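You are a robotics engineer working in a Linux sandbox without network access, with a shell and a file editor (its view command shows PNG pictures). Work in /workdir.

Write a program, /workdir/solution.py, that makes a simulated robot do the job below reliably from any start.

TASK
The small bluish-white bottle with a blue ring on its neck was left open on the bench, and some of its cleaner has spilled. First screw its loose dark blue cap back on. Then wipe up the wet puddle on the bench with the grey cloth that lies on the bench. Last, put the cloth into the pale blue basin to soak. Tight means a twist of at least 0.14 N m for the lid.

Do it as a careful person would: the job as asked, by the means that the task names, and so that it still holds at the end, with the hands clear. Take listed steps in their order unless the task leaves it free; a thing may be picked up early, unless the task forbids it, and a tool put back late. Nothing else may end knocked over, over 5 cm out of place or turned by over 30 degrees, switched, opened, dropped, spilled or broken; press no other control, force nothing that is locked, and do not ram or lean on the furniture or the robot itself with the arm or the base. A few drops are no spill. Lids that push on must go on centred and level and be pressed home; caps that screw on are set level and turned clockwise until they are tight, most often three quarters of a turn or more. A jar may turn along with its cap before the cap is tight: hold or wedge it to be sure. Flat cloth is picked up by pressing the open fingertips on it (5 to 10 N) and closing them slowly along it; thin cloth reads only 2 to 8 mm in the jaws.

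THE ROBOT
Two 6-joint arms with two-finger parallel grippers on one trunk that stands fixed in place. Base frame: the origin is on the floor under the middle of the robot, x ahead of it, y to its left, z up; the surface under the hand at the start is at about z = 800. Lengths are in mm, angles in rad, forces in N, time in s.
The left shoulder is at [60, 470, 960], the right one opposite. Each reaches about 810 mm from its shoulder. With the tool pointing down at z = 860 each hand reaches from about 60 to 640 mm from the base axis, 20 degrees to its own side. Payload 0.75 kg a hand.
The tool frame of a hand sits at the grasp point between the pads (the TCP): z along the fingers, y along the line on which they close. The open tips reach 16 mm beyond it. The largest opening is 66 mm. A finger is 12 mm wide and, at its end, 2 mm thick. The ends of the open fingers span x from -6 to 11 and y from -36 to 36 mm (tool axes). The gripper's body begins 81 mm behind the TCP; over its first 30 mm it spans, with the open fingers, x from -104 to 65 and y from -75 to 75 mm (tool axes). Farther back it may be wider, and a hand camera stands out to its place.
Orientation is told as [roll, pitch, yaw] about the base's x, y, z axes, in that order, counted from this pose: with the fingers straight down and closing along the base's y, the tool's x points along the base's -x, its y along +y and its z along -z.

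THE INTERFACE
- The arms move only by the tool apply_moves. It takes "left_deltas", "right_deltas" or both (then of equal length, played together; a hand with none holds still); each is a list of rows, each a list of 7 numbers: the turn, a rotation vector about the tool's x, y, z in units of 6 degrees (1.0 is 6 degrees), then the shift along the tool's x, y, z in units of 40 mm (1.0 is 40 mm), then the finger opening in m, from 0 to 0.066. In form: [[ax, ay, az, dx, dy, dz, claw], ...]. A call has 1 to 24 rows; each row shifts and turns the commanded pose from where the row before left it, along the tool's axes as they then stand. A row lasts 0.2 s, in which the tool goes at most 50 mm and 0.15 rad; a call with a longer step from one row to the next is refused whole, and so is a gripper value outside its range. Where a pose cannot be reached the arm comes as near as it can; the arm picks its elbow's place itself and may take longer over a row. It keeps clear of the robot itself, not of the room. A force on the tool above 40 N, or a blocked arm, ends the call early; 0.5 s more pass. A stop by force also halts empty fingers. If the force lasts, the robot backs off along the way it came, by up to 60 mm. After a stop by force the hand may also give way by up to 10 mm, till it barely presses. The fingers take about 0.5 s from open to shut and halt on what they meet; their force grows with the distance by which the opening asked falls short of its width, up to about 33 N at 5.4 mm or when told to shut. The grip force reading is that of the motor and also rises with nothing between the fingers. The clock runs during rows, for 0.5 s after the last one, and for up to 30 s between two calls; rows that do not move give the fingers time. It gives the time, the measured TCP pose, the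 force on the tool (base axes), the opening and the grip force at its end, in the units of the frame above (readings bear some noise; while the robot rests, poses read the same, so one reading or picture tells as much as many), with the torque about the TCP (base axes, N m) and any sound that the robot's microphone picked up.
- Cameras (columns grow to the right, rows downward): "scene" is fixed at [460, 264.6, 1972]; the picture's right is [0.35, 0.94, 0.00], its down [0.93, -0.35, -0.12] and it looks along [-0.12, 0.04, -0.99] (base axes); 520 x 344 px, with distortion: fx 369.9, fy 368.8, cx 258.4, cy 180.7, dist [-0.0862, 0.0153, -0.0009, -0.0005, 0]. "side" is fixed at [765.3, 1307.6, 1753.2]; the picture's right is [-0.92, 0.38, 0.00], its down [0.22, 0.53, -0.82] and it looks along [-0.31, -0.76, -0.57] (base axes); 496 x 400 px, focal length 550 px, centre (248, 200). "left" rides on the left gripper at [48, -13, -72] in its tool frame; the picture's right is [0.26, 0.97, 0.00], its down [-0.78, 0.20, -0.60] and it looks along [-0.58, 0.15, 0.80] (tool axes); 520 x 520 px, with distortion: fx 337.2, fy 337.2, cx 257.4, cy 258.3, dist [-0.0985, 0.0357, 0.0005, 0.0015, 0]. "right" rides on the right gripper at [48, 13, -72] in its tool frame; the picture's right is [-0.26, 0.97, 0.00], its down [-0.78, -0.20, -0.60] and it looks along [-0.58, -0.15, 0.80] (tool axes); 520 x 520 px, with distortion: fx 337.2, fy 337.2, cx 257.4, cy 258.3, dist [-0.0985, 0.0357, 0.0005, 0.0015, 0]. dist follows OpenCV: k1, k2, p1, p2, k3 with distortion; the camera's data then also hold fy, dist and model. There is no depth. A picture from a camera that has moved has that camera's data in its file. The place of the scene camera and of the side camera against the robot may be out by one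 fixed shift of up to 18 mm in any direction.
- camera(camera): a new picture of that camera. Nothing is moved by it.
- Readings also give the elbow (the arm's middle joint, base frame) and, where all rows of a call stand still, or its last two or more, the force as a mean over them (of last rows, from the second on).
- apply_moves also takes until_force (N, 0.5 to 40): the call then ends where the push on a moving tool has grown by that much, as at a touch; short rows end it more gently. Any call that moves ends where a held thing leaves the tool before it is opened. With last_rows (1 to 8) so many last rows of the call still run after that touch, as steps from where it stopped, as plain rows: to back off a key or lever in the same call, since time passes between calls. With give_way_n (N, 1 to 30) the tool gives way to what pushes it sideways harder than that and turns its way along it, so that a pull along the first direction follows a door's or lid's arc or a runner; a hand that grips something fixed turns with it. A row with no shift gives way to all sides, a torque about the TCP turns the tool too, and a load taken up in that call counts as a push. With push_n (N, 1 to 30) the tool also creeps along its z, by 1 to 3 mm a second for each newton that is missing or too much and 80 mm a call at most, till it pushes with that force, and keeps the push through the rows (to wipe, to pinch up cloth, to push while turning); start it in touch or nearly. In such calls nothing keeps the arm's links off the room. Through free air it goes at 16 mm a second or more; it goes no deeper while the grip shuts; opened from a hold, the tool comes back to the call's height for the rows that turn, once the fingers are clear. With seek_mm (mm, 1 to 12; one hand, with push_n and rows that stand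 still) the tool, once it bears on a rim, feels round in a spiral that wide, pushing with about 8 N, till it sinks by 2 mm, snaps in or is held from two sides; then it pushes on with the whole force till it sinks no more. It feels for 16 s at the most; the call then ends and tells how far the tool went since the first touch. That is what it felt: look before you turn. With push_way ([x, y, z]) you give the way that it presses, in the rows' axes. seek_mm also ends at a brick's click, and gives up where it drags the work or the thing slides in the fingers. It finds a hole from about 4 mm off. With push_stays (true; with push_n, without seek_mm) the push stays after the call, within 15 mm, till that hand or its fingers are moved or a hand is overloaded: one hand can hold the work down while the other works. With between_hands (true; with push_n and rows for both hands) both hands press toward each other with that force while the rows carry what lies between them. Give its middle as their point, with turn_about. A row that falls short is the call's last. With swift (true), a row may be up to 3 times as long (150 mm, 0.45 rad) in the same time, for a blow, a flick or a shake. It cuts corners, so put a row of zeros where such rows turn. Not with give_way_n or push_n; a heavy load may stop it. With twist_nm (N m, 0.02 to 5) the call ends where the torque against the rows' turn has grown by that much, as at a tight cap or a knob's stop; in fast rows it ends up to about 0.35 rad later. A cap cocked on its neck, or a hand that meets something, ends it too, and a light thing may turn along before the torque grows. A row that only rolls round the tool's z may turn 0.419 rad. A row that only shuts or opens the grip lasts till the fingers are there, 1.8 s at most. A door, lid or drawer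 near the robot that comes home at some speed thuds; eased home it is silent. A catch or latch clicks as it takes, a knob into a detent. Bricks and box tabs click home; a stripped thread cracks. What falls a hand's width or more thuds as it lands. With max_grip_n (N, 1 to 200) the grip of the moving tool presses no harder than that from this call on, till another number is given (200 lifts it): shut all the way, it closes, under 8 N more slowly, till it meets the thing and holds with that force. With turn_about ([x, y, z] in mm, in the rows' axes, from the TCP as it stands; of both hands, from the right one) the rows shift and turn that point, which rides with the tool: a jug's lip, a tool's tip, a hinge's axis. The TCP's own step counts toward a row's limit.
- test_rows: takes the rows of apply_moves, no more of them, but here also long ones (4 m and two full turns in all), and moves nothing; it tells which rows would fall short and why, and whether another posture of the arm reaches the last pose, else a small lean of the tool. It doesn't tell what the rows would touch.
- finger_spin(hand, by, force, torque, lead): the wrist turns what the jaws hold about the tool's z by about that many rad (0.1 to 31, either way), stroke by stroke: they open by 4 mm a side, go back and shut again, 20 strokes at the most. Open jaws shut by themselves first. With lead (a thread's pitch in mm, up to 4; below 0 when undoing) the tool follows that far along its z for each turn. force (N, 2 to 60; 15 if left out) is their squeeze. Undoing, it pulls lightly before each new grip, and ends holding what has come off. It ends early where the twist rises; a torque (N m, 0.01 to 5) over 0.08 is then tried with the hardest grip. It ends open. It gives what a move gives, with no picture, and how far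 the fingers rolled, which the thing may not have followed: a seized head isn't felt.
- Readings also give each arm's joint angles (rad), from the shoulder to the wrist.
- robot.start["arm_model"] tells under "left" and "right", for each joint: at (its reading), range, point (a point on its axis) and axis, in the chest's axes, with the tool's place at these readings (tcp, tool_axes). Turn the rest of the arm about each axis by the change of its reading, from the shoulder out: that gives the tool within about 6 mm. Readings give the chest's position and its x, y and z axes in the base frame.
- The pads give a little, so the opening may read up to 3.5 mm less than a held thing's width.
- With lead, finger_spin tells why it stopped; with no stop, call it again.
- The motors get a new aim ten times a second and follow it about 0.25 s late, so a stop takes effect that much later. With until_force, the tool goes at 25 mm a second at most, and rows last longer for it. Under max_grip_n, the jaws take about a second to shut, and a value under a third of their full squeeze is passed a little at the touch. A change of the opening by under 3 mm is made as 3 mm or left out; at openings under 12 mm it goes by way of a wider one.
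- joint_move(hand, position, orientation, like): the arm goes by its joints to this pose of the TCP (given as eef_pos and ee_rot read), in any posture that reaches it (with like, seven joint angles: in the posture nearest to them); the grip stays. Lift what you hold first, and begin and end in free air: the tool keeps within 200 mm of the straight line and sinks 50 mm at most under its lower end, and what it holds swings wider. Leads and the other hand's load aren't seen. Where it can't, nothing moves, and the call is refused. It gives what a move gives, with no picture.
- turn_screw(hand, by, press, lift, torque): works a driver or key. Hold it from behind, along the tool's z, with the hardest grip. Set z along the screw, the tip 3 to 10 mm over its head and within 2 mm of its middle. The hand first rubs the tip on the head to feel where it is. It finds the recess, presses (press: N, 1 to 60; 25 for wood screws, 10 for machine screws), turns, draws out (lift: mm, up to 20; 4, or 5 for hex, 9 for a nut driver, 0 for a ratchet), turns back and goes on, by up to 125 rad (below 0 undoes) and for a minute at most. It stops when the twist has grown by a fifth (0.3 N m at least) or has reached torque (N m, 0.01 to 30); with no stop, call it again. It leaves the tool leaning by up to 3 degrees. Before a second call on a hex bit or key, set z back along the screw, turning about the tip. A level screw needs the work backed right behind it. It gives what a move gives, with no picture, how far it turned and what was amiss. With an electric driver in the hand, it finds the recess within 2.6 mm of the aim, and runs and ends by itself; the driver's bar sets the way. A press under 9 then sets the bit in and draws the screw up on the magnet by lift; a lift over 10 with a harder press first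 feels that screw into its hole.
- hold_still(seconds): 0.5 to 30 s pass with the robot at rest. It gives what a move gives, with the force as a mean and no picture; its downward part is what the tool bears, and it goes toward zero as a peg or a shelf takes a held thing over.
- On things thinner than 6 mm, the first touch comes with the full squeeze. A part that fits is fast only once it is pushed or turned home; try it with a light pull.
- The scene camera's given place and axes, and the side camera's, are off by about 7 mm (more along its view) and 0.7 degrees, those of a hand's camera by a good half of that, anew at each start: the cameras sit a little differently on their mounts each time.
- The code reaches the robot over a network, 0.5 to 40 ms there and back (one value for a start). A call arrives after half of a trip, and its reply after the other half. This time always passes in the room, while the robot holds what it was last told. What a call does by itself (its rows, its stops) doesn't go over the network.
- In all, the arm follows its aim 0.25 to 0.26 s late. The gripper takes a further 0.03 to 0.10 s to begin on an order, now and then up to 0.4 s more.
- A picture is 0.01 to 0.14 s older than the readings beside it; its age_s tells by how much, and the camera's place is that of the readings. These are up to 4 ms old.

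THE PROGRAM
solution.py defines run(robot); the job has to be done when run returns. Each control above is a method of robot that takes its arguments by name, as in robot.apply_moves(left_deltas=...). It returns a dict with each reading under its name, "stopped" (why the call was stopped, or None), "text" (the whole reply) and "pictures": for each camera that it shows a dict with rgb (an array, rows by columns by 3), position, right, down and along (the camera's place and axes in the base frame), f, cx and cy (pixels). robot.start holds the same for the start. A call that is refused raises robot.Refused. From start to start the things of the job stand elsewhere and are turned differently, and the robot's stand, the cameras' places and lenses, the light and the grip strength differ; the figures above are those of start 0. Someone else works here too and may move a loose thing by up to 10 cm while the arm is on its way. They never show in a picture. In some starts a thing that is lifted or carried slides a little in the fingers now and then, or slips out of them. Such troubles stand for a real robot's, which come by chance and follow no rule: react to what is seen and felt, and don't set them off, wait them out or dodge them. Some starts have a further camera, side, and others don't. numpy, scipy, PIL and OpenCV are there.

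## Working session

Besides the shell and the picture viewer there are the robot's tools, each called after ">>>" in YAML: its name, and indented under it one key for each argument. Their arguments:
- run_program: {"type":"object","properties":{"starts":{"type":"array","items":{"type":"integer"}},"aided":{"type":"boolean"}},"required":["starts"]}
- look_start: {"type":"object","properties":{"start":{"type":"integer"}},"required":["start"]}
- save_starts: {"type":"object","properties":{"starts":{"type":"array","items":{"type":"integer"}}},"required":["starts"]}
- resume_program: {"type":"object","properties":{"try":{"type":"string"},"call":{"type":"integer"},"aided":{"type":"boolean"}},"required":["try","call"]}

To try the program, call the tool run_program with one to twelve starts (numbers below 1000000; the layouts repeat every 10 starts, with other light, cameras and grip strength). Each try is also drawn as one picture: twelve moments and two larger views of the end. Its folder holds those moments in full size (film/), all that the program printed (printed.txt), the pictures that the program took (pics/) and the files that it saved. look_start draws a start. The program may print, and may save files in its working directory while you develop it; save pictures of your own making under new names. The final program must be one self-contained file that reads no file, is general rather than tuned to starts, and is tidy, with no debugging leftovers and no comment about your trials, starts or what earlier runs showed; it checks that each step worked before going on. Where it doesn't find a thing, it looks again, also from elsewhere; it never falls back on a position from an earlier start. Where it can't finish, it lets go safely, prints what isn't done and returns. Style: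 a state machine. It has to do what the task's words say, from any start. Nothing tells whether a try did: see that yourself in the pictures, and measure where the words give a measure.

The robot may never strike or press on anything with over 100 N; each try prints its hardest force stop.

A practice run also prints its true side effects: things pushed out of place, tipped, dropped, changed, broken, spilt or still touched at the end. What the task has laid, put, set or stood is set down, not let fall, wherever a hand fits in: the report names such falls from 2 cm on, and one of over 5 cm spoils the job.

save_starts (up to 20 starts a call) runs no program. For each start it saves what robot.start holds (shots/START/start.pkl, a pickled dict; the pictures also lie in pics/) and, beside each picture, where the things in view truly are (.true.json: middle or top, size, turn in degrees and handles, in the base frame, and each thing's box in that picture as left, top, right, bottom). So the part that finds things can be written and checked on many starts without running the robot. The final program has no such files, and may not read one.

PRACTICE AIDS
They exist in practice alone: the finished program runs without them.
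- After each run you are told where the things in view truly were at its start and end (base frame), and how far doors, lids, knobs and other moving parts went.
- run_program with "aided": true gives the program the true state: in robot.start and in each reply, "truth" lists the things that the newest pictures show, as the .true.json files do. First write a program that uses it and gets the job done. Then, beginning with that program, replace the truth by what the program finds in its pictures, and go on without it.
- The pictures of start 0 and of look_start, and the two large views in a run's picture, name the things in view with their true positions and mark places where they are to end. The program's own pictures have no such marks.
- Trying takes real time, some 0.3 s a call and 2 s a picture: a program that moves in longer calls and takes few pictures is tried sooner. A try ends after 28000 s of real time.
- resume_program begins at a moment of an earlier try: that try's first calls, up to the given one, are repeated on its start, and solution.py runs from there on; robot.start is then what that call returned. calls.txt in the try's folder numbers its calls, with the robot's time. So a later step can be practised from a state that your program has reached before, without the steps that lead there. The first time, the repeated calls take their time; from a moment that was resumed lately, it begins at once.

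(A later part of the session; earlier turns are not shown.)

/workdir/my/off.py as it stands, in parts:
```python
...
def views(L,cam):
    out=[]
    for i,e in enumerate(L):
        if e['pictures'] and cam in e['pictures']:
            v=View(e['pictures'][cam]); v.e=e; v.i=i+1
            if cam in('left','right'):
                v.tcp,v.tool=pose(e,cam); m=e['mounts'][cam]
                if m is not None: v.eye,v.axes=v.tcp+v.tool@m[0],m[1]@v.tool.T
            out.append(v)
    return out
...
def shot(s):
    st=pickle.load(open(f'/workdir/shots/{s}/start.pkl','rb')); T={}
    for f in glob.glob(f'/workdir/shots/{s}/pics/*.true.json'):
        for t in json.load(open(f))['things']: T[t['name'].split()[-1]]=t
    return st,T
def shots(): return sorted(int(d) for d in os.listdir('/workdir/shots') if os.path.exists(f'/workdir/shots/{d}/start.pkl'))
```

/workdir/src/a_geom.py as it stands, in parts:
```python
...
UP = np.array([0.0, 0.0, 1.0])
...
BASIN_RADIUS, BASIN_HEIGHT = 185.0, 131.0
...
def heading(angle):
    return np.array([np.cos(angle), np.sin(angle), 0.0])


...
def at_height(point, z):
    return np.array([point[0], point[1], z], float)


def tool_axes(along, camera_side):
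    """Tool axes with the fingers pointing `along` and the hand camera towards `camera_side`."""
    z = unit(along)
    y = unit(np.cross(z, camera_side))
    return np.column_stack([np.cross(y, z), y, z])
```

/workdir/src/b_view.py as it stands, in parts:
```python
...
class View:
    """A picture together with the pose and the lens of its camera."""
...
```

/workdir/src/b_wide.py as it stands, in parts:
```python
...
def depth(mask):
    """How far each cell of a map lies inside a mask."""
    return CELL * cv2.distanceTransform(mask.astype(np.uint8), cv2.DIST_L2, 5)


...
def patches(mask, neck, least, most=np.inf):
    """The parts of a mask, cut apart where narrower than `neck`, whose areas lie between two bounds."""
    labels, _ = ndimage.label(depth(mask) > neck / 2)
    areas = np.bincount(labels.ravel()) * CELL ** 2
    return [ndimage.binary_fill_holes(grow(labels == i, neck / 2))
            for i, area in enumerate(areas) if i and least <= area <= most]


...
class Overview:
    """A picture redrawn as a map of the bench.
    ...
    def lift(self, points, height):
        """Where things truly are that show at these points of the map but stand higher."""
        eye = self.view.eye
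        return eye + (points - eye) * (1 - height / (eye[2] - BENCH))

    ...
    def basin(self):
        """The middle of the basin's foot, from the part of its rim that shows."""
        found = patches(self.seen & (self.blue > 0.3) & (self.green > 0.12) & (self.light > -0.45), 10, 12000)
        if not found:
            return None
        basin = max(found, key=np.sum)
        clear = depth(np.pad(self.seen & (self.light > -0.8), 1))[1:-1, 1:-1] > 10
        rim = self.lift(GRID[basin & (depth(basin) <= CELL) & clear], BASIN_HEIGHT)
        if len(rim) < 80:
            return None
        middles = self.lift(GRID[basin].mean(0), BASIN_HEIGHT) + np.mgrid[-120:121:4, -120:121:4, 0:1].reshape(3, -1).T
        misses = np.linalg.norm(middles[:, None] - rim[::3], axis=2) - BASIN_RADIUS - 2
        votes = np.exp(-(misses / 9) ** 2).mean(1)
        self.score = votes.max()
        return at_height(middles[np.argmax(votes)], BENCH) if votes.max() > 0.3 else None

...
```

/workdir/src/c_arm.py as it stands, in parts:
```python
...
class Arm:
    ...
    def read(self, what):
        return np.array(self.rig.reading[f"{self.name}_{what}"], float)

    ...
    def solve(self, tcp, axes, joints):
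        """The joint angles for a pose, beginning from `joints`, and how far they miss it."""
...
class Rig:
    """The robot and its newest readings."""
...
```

View /workdir/my/a.png

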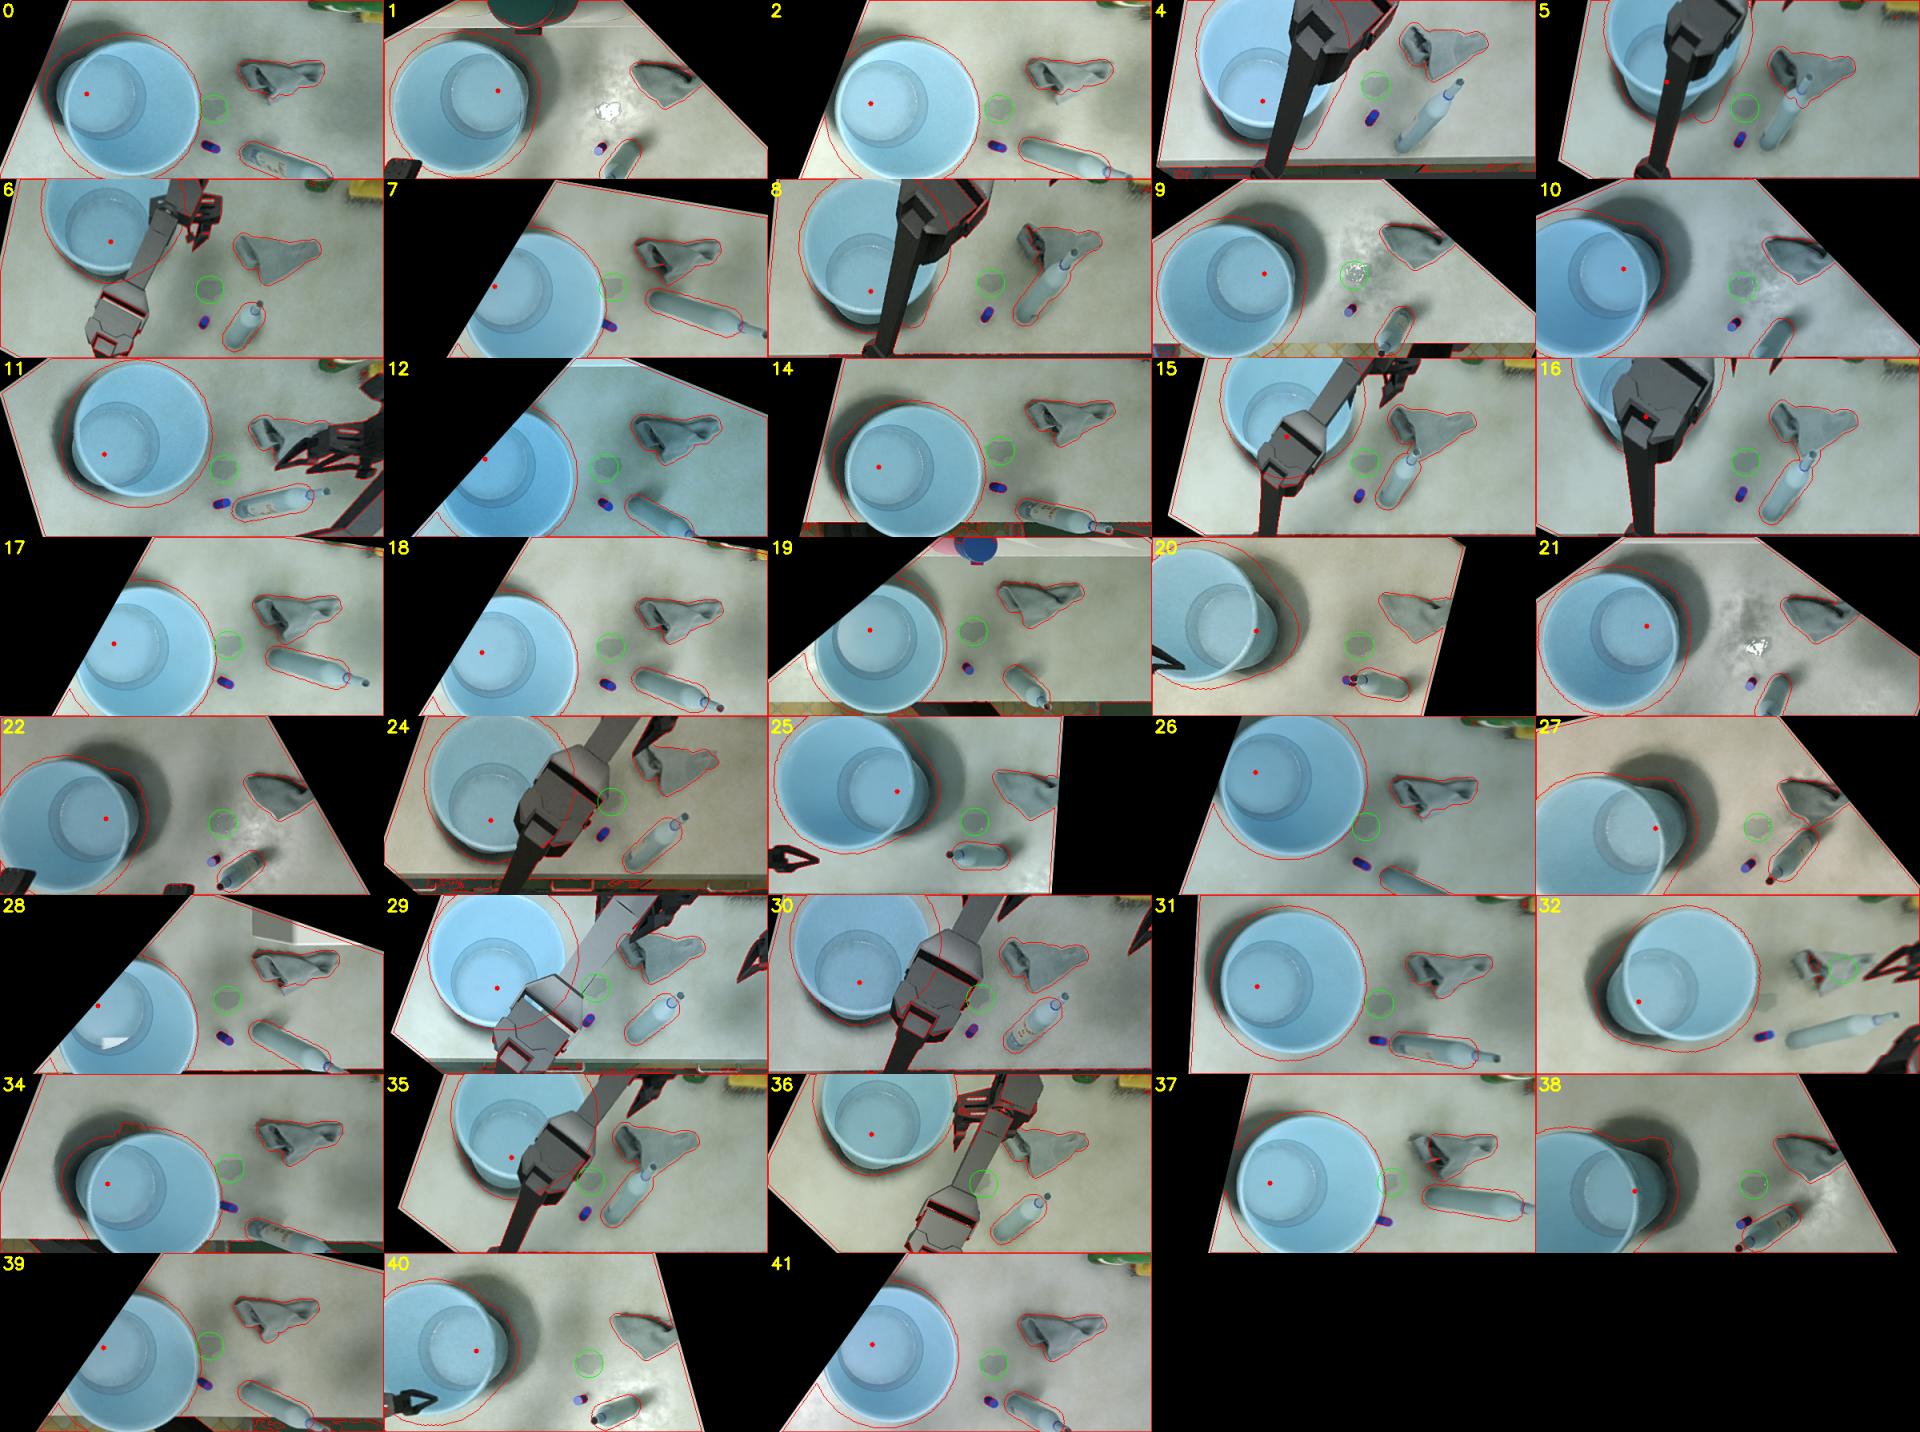

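```bash
cd /workdir && cat > my/b4.py <<'EOF'
from off import *
from scipy.optimize import least_squares
for s in shots():
    st,T=shot(s); o=Overview(View(st['pictures']['scene'])); self=o; out=[]
    for th in (0.3,0.22):
        found = patches(self.seen & (self.blue > th) & (self.green > 0.1) & (self.light > -0.45), 10, 12000)
        basin = max(found, key=np.sum)
        clear = depth(np.pad(self.seen & (self.light > -0.7), 1))[1:-1, 1:-1] > 10
        rim = self.lift(GRID[basin & (depth(basin) <= CELL) & clear], BASIN_HEIGHT)[:,:2]
        r=least_squares(lambda x:np.linalg.norm(rim-x[:2],axis=1)-x[2],[*T['basin']['centre'][:2],185],loss='cauchy',f_scale=2)
        out+=[r.x-[*T['basin']['centre'][:2],0],round((abs(r.fun)<3).mean(),2)]
    print(s,*out,(o.cap()-T['lid']['centre'])[:2])
EOF
python3 my/b4.py
```

```text
0 [ -5.2  -0.4 178. ] 0.97 [ -5.9  -0.7 181.6] 1.0 [-8.2 -2.5]
1 [  6.3 -12.6 175.9] 0.86 [  6.5 -12.3 179.4] 0.86 [13.2 -8.8]
2 [ -8.1 -15.9 170.3] 0.91 [ -6.7 -16.8 175.8] 1.0 [-10.8 -10.5]
4 [  4.9   1.7 179.4] 0.8 [  6.3   2.4 183. ] 0.85 [6.1 5.7]
5 [  0.2   1.6 178.7] 0.85 [  0.1   1.8 181.8] 0.93 [1.3 3.7]
6 [-17.8  -3.1 179.7] 0.91 [-17.7  -2.8 182.9] 0.99 [-19.4  -0.2]
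7 [  1.7  -7.  177.5] 0.79 [  0.1  -7.  181.6] 1.0 [-6.8 -8.6]
8 [ -9.7 -24.4 172.8] 0.72 [ -9.4 -24.6 177.3] 0.83 [ -6.2 -17.7]
9 [ -0.4   3.3 179. ] 0.84 [  0.1   3.6 182.7] 0.87 [3.1 7.1]
10 [ 12.7  -1.  174.6] 0.84 [ 12.9  -1.7 178.9] 1.0 [10.6 -1.7]
11 [-10.7   2.6 177.2] 0.99 [-11.4   2.3 180.6] 1.0 [-14.8  -0.7]
12 [-17.5   8.1 175.6] 0.82 [-17.7   7.6 179.8] 0.92 [-14.3  11.5]
14 [ -3.4  10.2 180.8] 0.99 [ -4.    9.8 184.1] 1.0 [-7.3  4.7]
15 [-18.7 -13.9 178.1] 0.79 [-17.1 -13.6 181. ] 0.8 [-12.5  -8.6]
16 [-12.2 -33.1 175.4] 0.77 [-11.9 -34.  179.7] 1.0 [-13.9 -31.2]
17 [-14.6 -18.5 178. ] 0.72 [-14.8 -16.8 181. ] 0.9 [-13.3 -15.5]
18 [ -7.   -5.4 175.4] 0.81 [ -7.1  -4.9 178.9] 0.81 [-3.5  2.9]
19 [ -4.4   0.8 181.9] 0.9 [ -3.5   2.2 184.8] 0.94 [-6.   3.6]
20 [  1.9 -14.3 175.4] 0.94 [  2.  -14.6 179.9] 0.98 [  1.4 -10.4]
21 [ 14.2 -17.7 178.6] 0.85 [ 15.3 -17.4 181.9] 0.87 [ 10.7 -10.8]
22 [ -1.3 -15.3 176.1] 0.89 [ -2.9 -14.4 179. ] 0.99 [-7.6 -7.8]
24 [ 21.   -5.4 176.8] 0.94 [ 20.9  -4.7 180.1] 0.93 [15.8  1.1]
25 [  9.6  -2.9 177.4] 0.87 [  8.4  -1.8 180.2] 0.98 [5.8 0.7]
26 [ -4.1  15.  177.8] 0.94 [ -3.9  14.5 182.1] 0.97 [-4.3 18.5]
27 [ 11.    3.3 173.1] 0.61 [ 14.3   2.8 180.1] 0.63 [8.9 2.4]
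28 [-11.7   5.4 179.9] 0.81 [-11.2   6.9 182.8] 0.84 [-7.7  7.9]
29 [ -7.9   5.5 177.6] 0.77 [ -8.2   5.1 182. ] 0.91 [-6.5  7.7]
30 [ -2.2   8.7 179.2] 0.81 [ -1.8   8.8 183.3] 0.86 [-3.4 10.6]
31 [-11.4 -13.  176.2] 0.88 [-11.1 -12.  179.3] 0.95 [-10.8  -4.4]
32 [ -4.  -10.5 175.5] 0.84 [ -3.4 -10.5 179.6] 0.86 [ 0.9 -3.4]
34 [ -3.6  -3.3 177.2] 0.91 [ -4.3  -3.8 181. ] 1.0 [-11.3  -5.1]
35 [  7.3  -8.4 177.9] 0.88 [  7.4  -8.3 181.3] 0.93 [ 6.9 -3.1]
36 [ -9.7  -9.1 176.7] 0.97 [-10.5  -8.8 179.8] 1.0 [-15.1  -5.4]
37 [  8.9   2.4 176.9] 0.81 [  7.8   1.9 181. ] 0.99 [7.8 3.6]
38 [  6.1  -1.7 179.5] 0.93 [  5.5  -1.1 182.5] 1.0 [-2.   0.6]
39 [ -7.7  -7.6 180.1] 0.92 [ -7.2  -7.  183.4] 0.96 [-7.8 -3.7]
40 [  5.   23.  178.6] 0.79 [  5.7  22.8 183.2] 0.81 [-0.5 27.2]
41 [ 15.3 -20.9 176.1] 0.86 [ 15.7 -20.8 180.1] 0.87 [ 18.5 -16.2]
```

```bash
cd /workdir && python3 - <<'EOF'
p='src/b_wide.py'; s=open(p).read()
s=s.replace("(self.blue > 0.3) & (self.green > 0.12) & (self.light > -0.45), 10, 12000)","(self.blue > 0.23) & (self.green > 0.1) & (self.light > -0.45), 10, 25000)")
s=s.replace("- BASIN_RADIUS - 2\n","- BASIN_RADIUS + 4\n").replace("(misses / 9)","(misses / 7)").replace("(self.light > -0.8), 1))","(self.light > -0.7), 1))")
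open(p,'w').write(s)
EOF
python3 my/b2.py scene | cut -d' ' -f1-11 | head -40
cat > my/b5.py <<'EOF'
from off import *
class Rb: pass
rb=Rb(); rb.start,T=shot(0); rig=Rig(rb); L,R=rig.left,rig.right
print(np.round(R.limits,2).tolist())
for pitch in(0.17,0.3):
  for span in(330,360,400,440,480,520,600,700,780):
    out=heading(1.1); B=at_height(R.shoulder+out*span,953); ax=tool_axes(out*np.cos(pitch)-UP*np.sin(pitch),-UP); G=B-UP*65
    r=[]
    for p in(G-ax[:,2]*130+UP*50,G-ax[:,2]*120,G-ax[:,2]*60,G):
        j,m=R.solve(p,ax,[1.1,-0.3,0,2.6,0,-1,0]); r.append((round(m),np.round(j[[1,3,5]],2).tolist()))
    print(pitch,span,r)
EOF
python3 my/b5.py
```

```text
0 cap [-8, -3] bottle [-6, -4] 0.69/0.09 basin [-6, -1]
1 cap [13, -9] bottle [16, -5] 0.85/0.10 basin [6, -14]
2 cap [-11, -11] bottle [-8, -6] 0.73/0.09 basin [-3, -13]
4 cap [6, 6] bottle [4, 3] 0.84/0.19 basin [6, 3]
5 cap [1, 4] bottle [1, 2] 0.80/0.11 basin [1, 2]
6 cap [-19, 0] bottle [-21, -6] 0.77/0.26 basin [-20, -5]
7 cap [-7, -9] bottle [-6, -10] 0.79/0.13 basin [2, -7]
8 cap [-6, -18] bottle [-4, -15] 0.79/0.12 basin [-11, -29]
9 cap [3, 7] bottle [2, 3] 0.71/0.11 basin [2, 4]
10 cap [11, -2] bottle [12, -2] 0.58/0.14 basin [16, -2]
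11 cap [-15, -1] bottle [-12, 0] 0.68/0.11 basin [-10, 4]
12 cap [-14, 12] bottle [-12, 11] 0.85/0.12 basin [-17, 9]
14 cap [-7, 5] bottle [-9, 3] 0.67/0.09 basin [-4, 9]
15 cap [-12, -9] bottle [-14, -8] 0.73/0.54 basin [-18, -15]
16 cap [-14, -31] bottle [-16, -26] 0.62/0.11 basin [-12, -34]
17 cap [-13, -16] bottle [-8, -14] 0.59/0.26 basin [-15, -16]
18 cap [-3, 3] bottle [-2, 2] 0.68/0.13 basin [-7, -8]
19 cap [-6, 4] bottle [-8, 0] 0.91/0.11 basin [-1, 2]
20 cap [1, -10] bottle [2, -12] 0.69/0.14 basin [0, -13]
21 cap [11, -11] bottle [8, -10] 0.61/0.22 basin [16, -19]
22 cap [-8, -8] bottle [-5, -6] 0.80/0.10 basin [-2, -14]
24 cap [16, 1] bottle [11, 3] 0.54/0.15 basin [20, -5]
25 cap [6, 1] bottle [4, 2] 0.59/0.14 basin [9, -2]
26 cap [-4, 18] bottle [-4, 16] 0.83/0.10 basin [-4, 13]
27 cap [9, 2] bottle [9, 3] 0.72/0.10 basin [15, 4]
28 cap [-8, 8] bottle [-7, 5] 0.86/0.19 basin [-10, 9]
29 cap [-7, 8] bottle [-6, 6] 0.78/0.11 basin [-7, 4]
30 cap [-3, 11] bottle [-4, 6] 0.63/0.12 basin [0, 12]
31 cap [-11, -4] bottle [-7, -5] 0.49/0.11 basin [-11, -14]
32 cap [1, -3] bottle [2, -4] 0.88/0.30 basin [-4, -11]
34 cap [-11, -5] bottle [-12, -4] 0.64/0.11 basin [-6, -4]
35 cap [7, -3] bottle [4, -4] 0.88/0.12 basin [8, -8]
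36 cap [-15, -5] bottle [-14, -4] 0.61/0.08 basin [-10, -9]
37 cap [8, 4] bottle [12, 3] 0.68/0.14 basin [9, 2]
38 cap [-2, 1] bottle [-2, 0] 0.71/0.11 basin [6, -1]
39 cap [-8, -4] bottle [-8, -7] 0.75/0.15 basin [-5, -7]
40 cap [0, 27] bottle [-4, 26] 0.74/0.36 basin [9, 24]
41 cap [19, -16] bottle [18, -15] 0.74/0.12 basin [14, -23]
[[-3.05, 3.05], [-1.82, 1.22], [0.0, 0.0], [0.03, 3.11], [-3.05, 3.05], [-1.83, 2.2], [-3.05, 3.05]]
0.17 330 [(81, [-1.55, 3.08, 0.07]), (117, [1.13, 3.08, -1.8]), (0, [0.37, 3.08, -1.7]), (0, [0.36, 2.88, -1.49])]
0.17 360 [(53, [-0.81, 3.08, -0.63]), (40, [0.36, 3.08, -1.8]), (0, [0.3, 2.98, -1.54]), (0, [0.35, 2.78, -1.38])]
0.17 400 [(0, [-0.41, 3.07, -0.91]), (0, [0.22, 3.05, -1.53]), (0, [0.28, 2.85, -1.39]), (0, [0.36, 2.64, -1.26])]
0.17 440 [(0, [-0.23, 2.94, -0.96]), (0, [0.2, 2.92, -1.38]), (0, [0.3, 2.71, -1.27]), (0, [0.4, 2.5, -1.16])]
0.17 480 [(0, [-0.11, 2.81, -0.96]), (0, [0.22, 2.78, -1.26]), (0, [0.33, 2.57, -1.17]), (0, [0.45, 2.36, -1.06])]
0.17 520 [(0, [-0.01, 2.67, -0.92]), (0, [0.26, 2.65, -1.17]), (0, [0.38, 2.43, -1.07]), (0, [0.5, 2.2, -0.97])]
0.17 600 [(0, [0.18, 2.39, -0.82]), (0, [0.38, 2.36, -0.99]), (0, [0.51, 2.13, -0.89]), (0, [0.64, 1.87, -0.77])]
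0.17 700 [(0, [0.4, 2.0, -0.65]), (0, [0.55, 1.96, -0.77]), (0, [0.7, 1.69, -0.65]), (0, [0.87, 1.37, -0.5])]
0.17 780 [(0, [0.59, 1.63, -0.48]), (0, [0.73, 1.59, -0.57]), (0, [0.91, 1.24, -0.41]), (0, [1.18, 0.73, -0.16])]
0.3 330 [(4, [-1.37, 3.08, 0.16]), (83, [-0.88, 3.08, -0.48]), (0, [-0.05, 3.07, -1.15]), (0, [0.17, 2.87, -1.17])]
0.3 360 [(0, [-1.02, 3.05, -0.16]), (34, [-0.41, 3.08, -0.87]), (0, [-0.0, 2.97, -1.09]), (0, [0.2, 2.77, -1.1])]
0.3 400 [(0, [-0.68, 2.96, -0.41]), (0, [-0.21, 3.02, -0.94]), (0, [0.06, 2.83, -1.02]), (0, [0.25, 2.63, -1.0])]
0.3 440 [(0, [-0.46, 2.85, -0.52]), (0, [-0.09, 2.88, -0.92]), (0, [0.13, 2.69, -0.95]), (0, [0.3, 2.49, -0.92])]
0.3 480 [(0, [-0.29, 2.73, -0.57]), (0, [0.0, 2.75, -0.88]), (0, [0.2, 2.55, -0.88]), (0, [0.36, 2.34, -0.83])]
0.3 520 [(0, [-0.15, 2.6, -0.57]), (0, [0.09, 2.61, -0.83]), (0, [0.27, 2.41, -0.81]), (0, [0.43, 2.19, -0.75])]
0.3 600 [(0, [0.07, 2.32, -0.52]), (0, [0.25, 2.32, -0.7]), (0, [0.42, 2.1, -0.65]), (0, [0.59, 1.85, -0.57])]
0.3 700 [(0, [0.33, 1.93, -0.38]), (0, [0.47, 1.92, -0.51]), (0, [0.64, 1.65, -0.43]), (0, [0.83, 1.34, -0.3])]
0.3 780 [(0, [0.54, 1.56, -0.23]), (0, [0.67, 1.54, -0.33]), (0, [0.87, 1.2, -0.2]), (0, [1.17, 0.66, 0.04])]
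```

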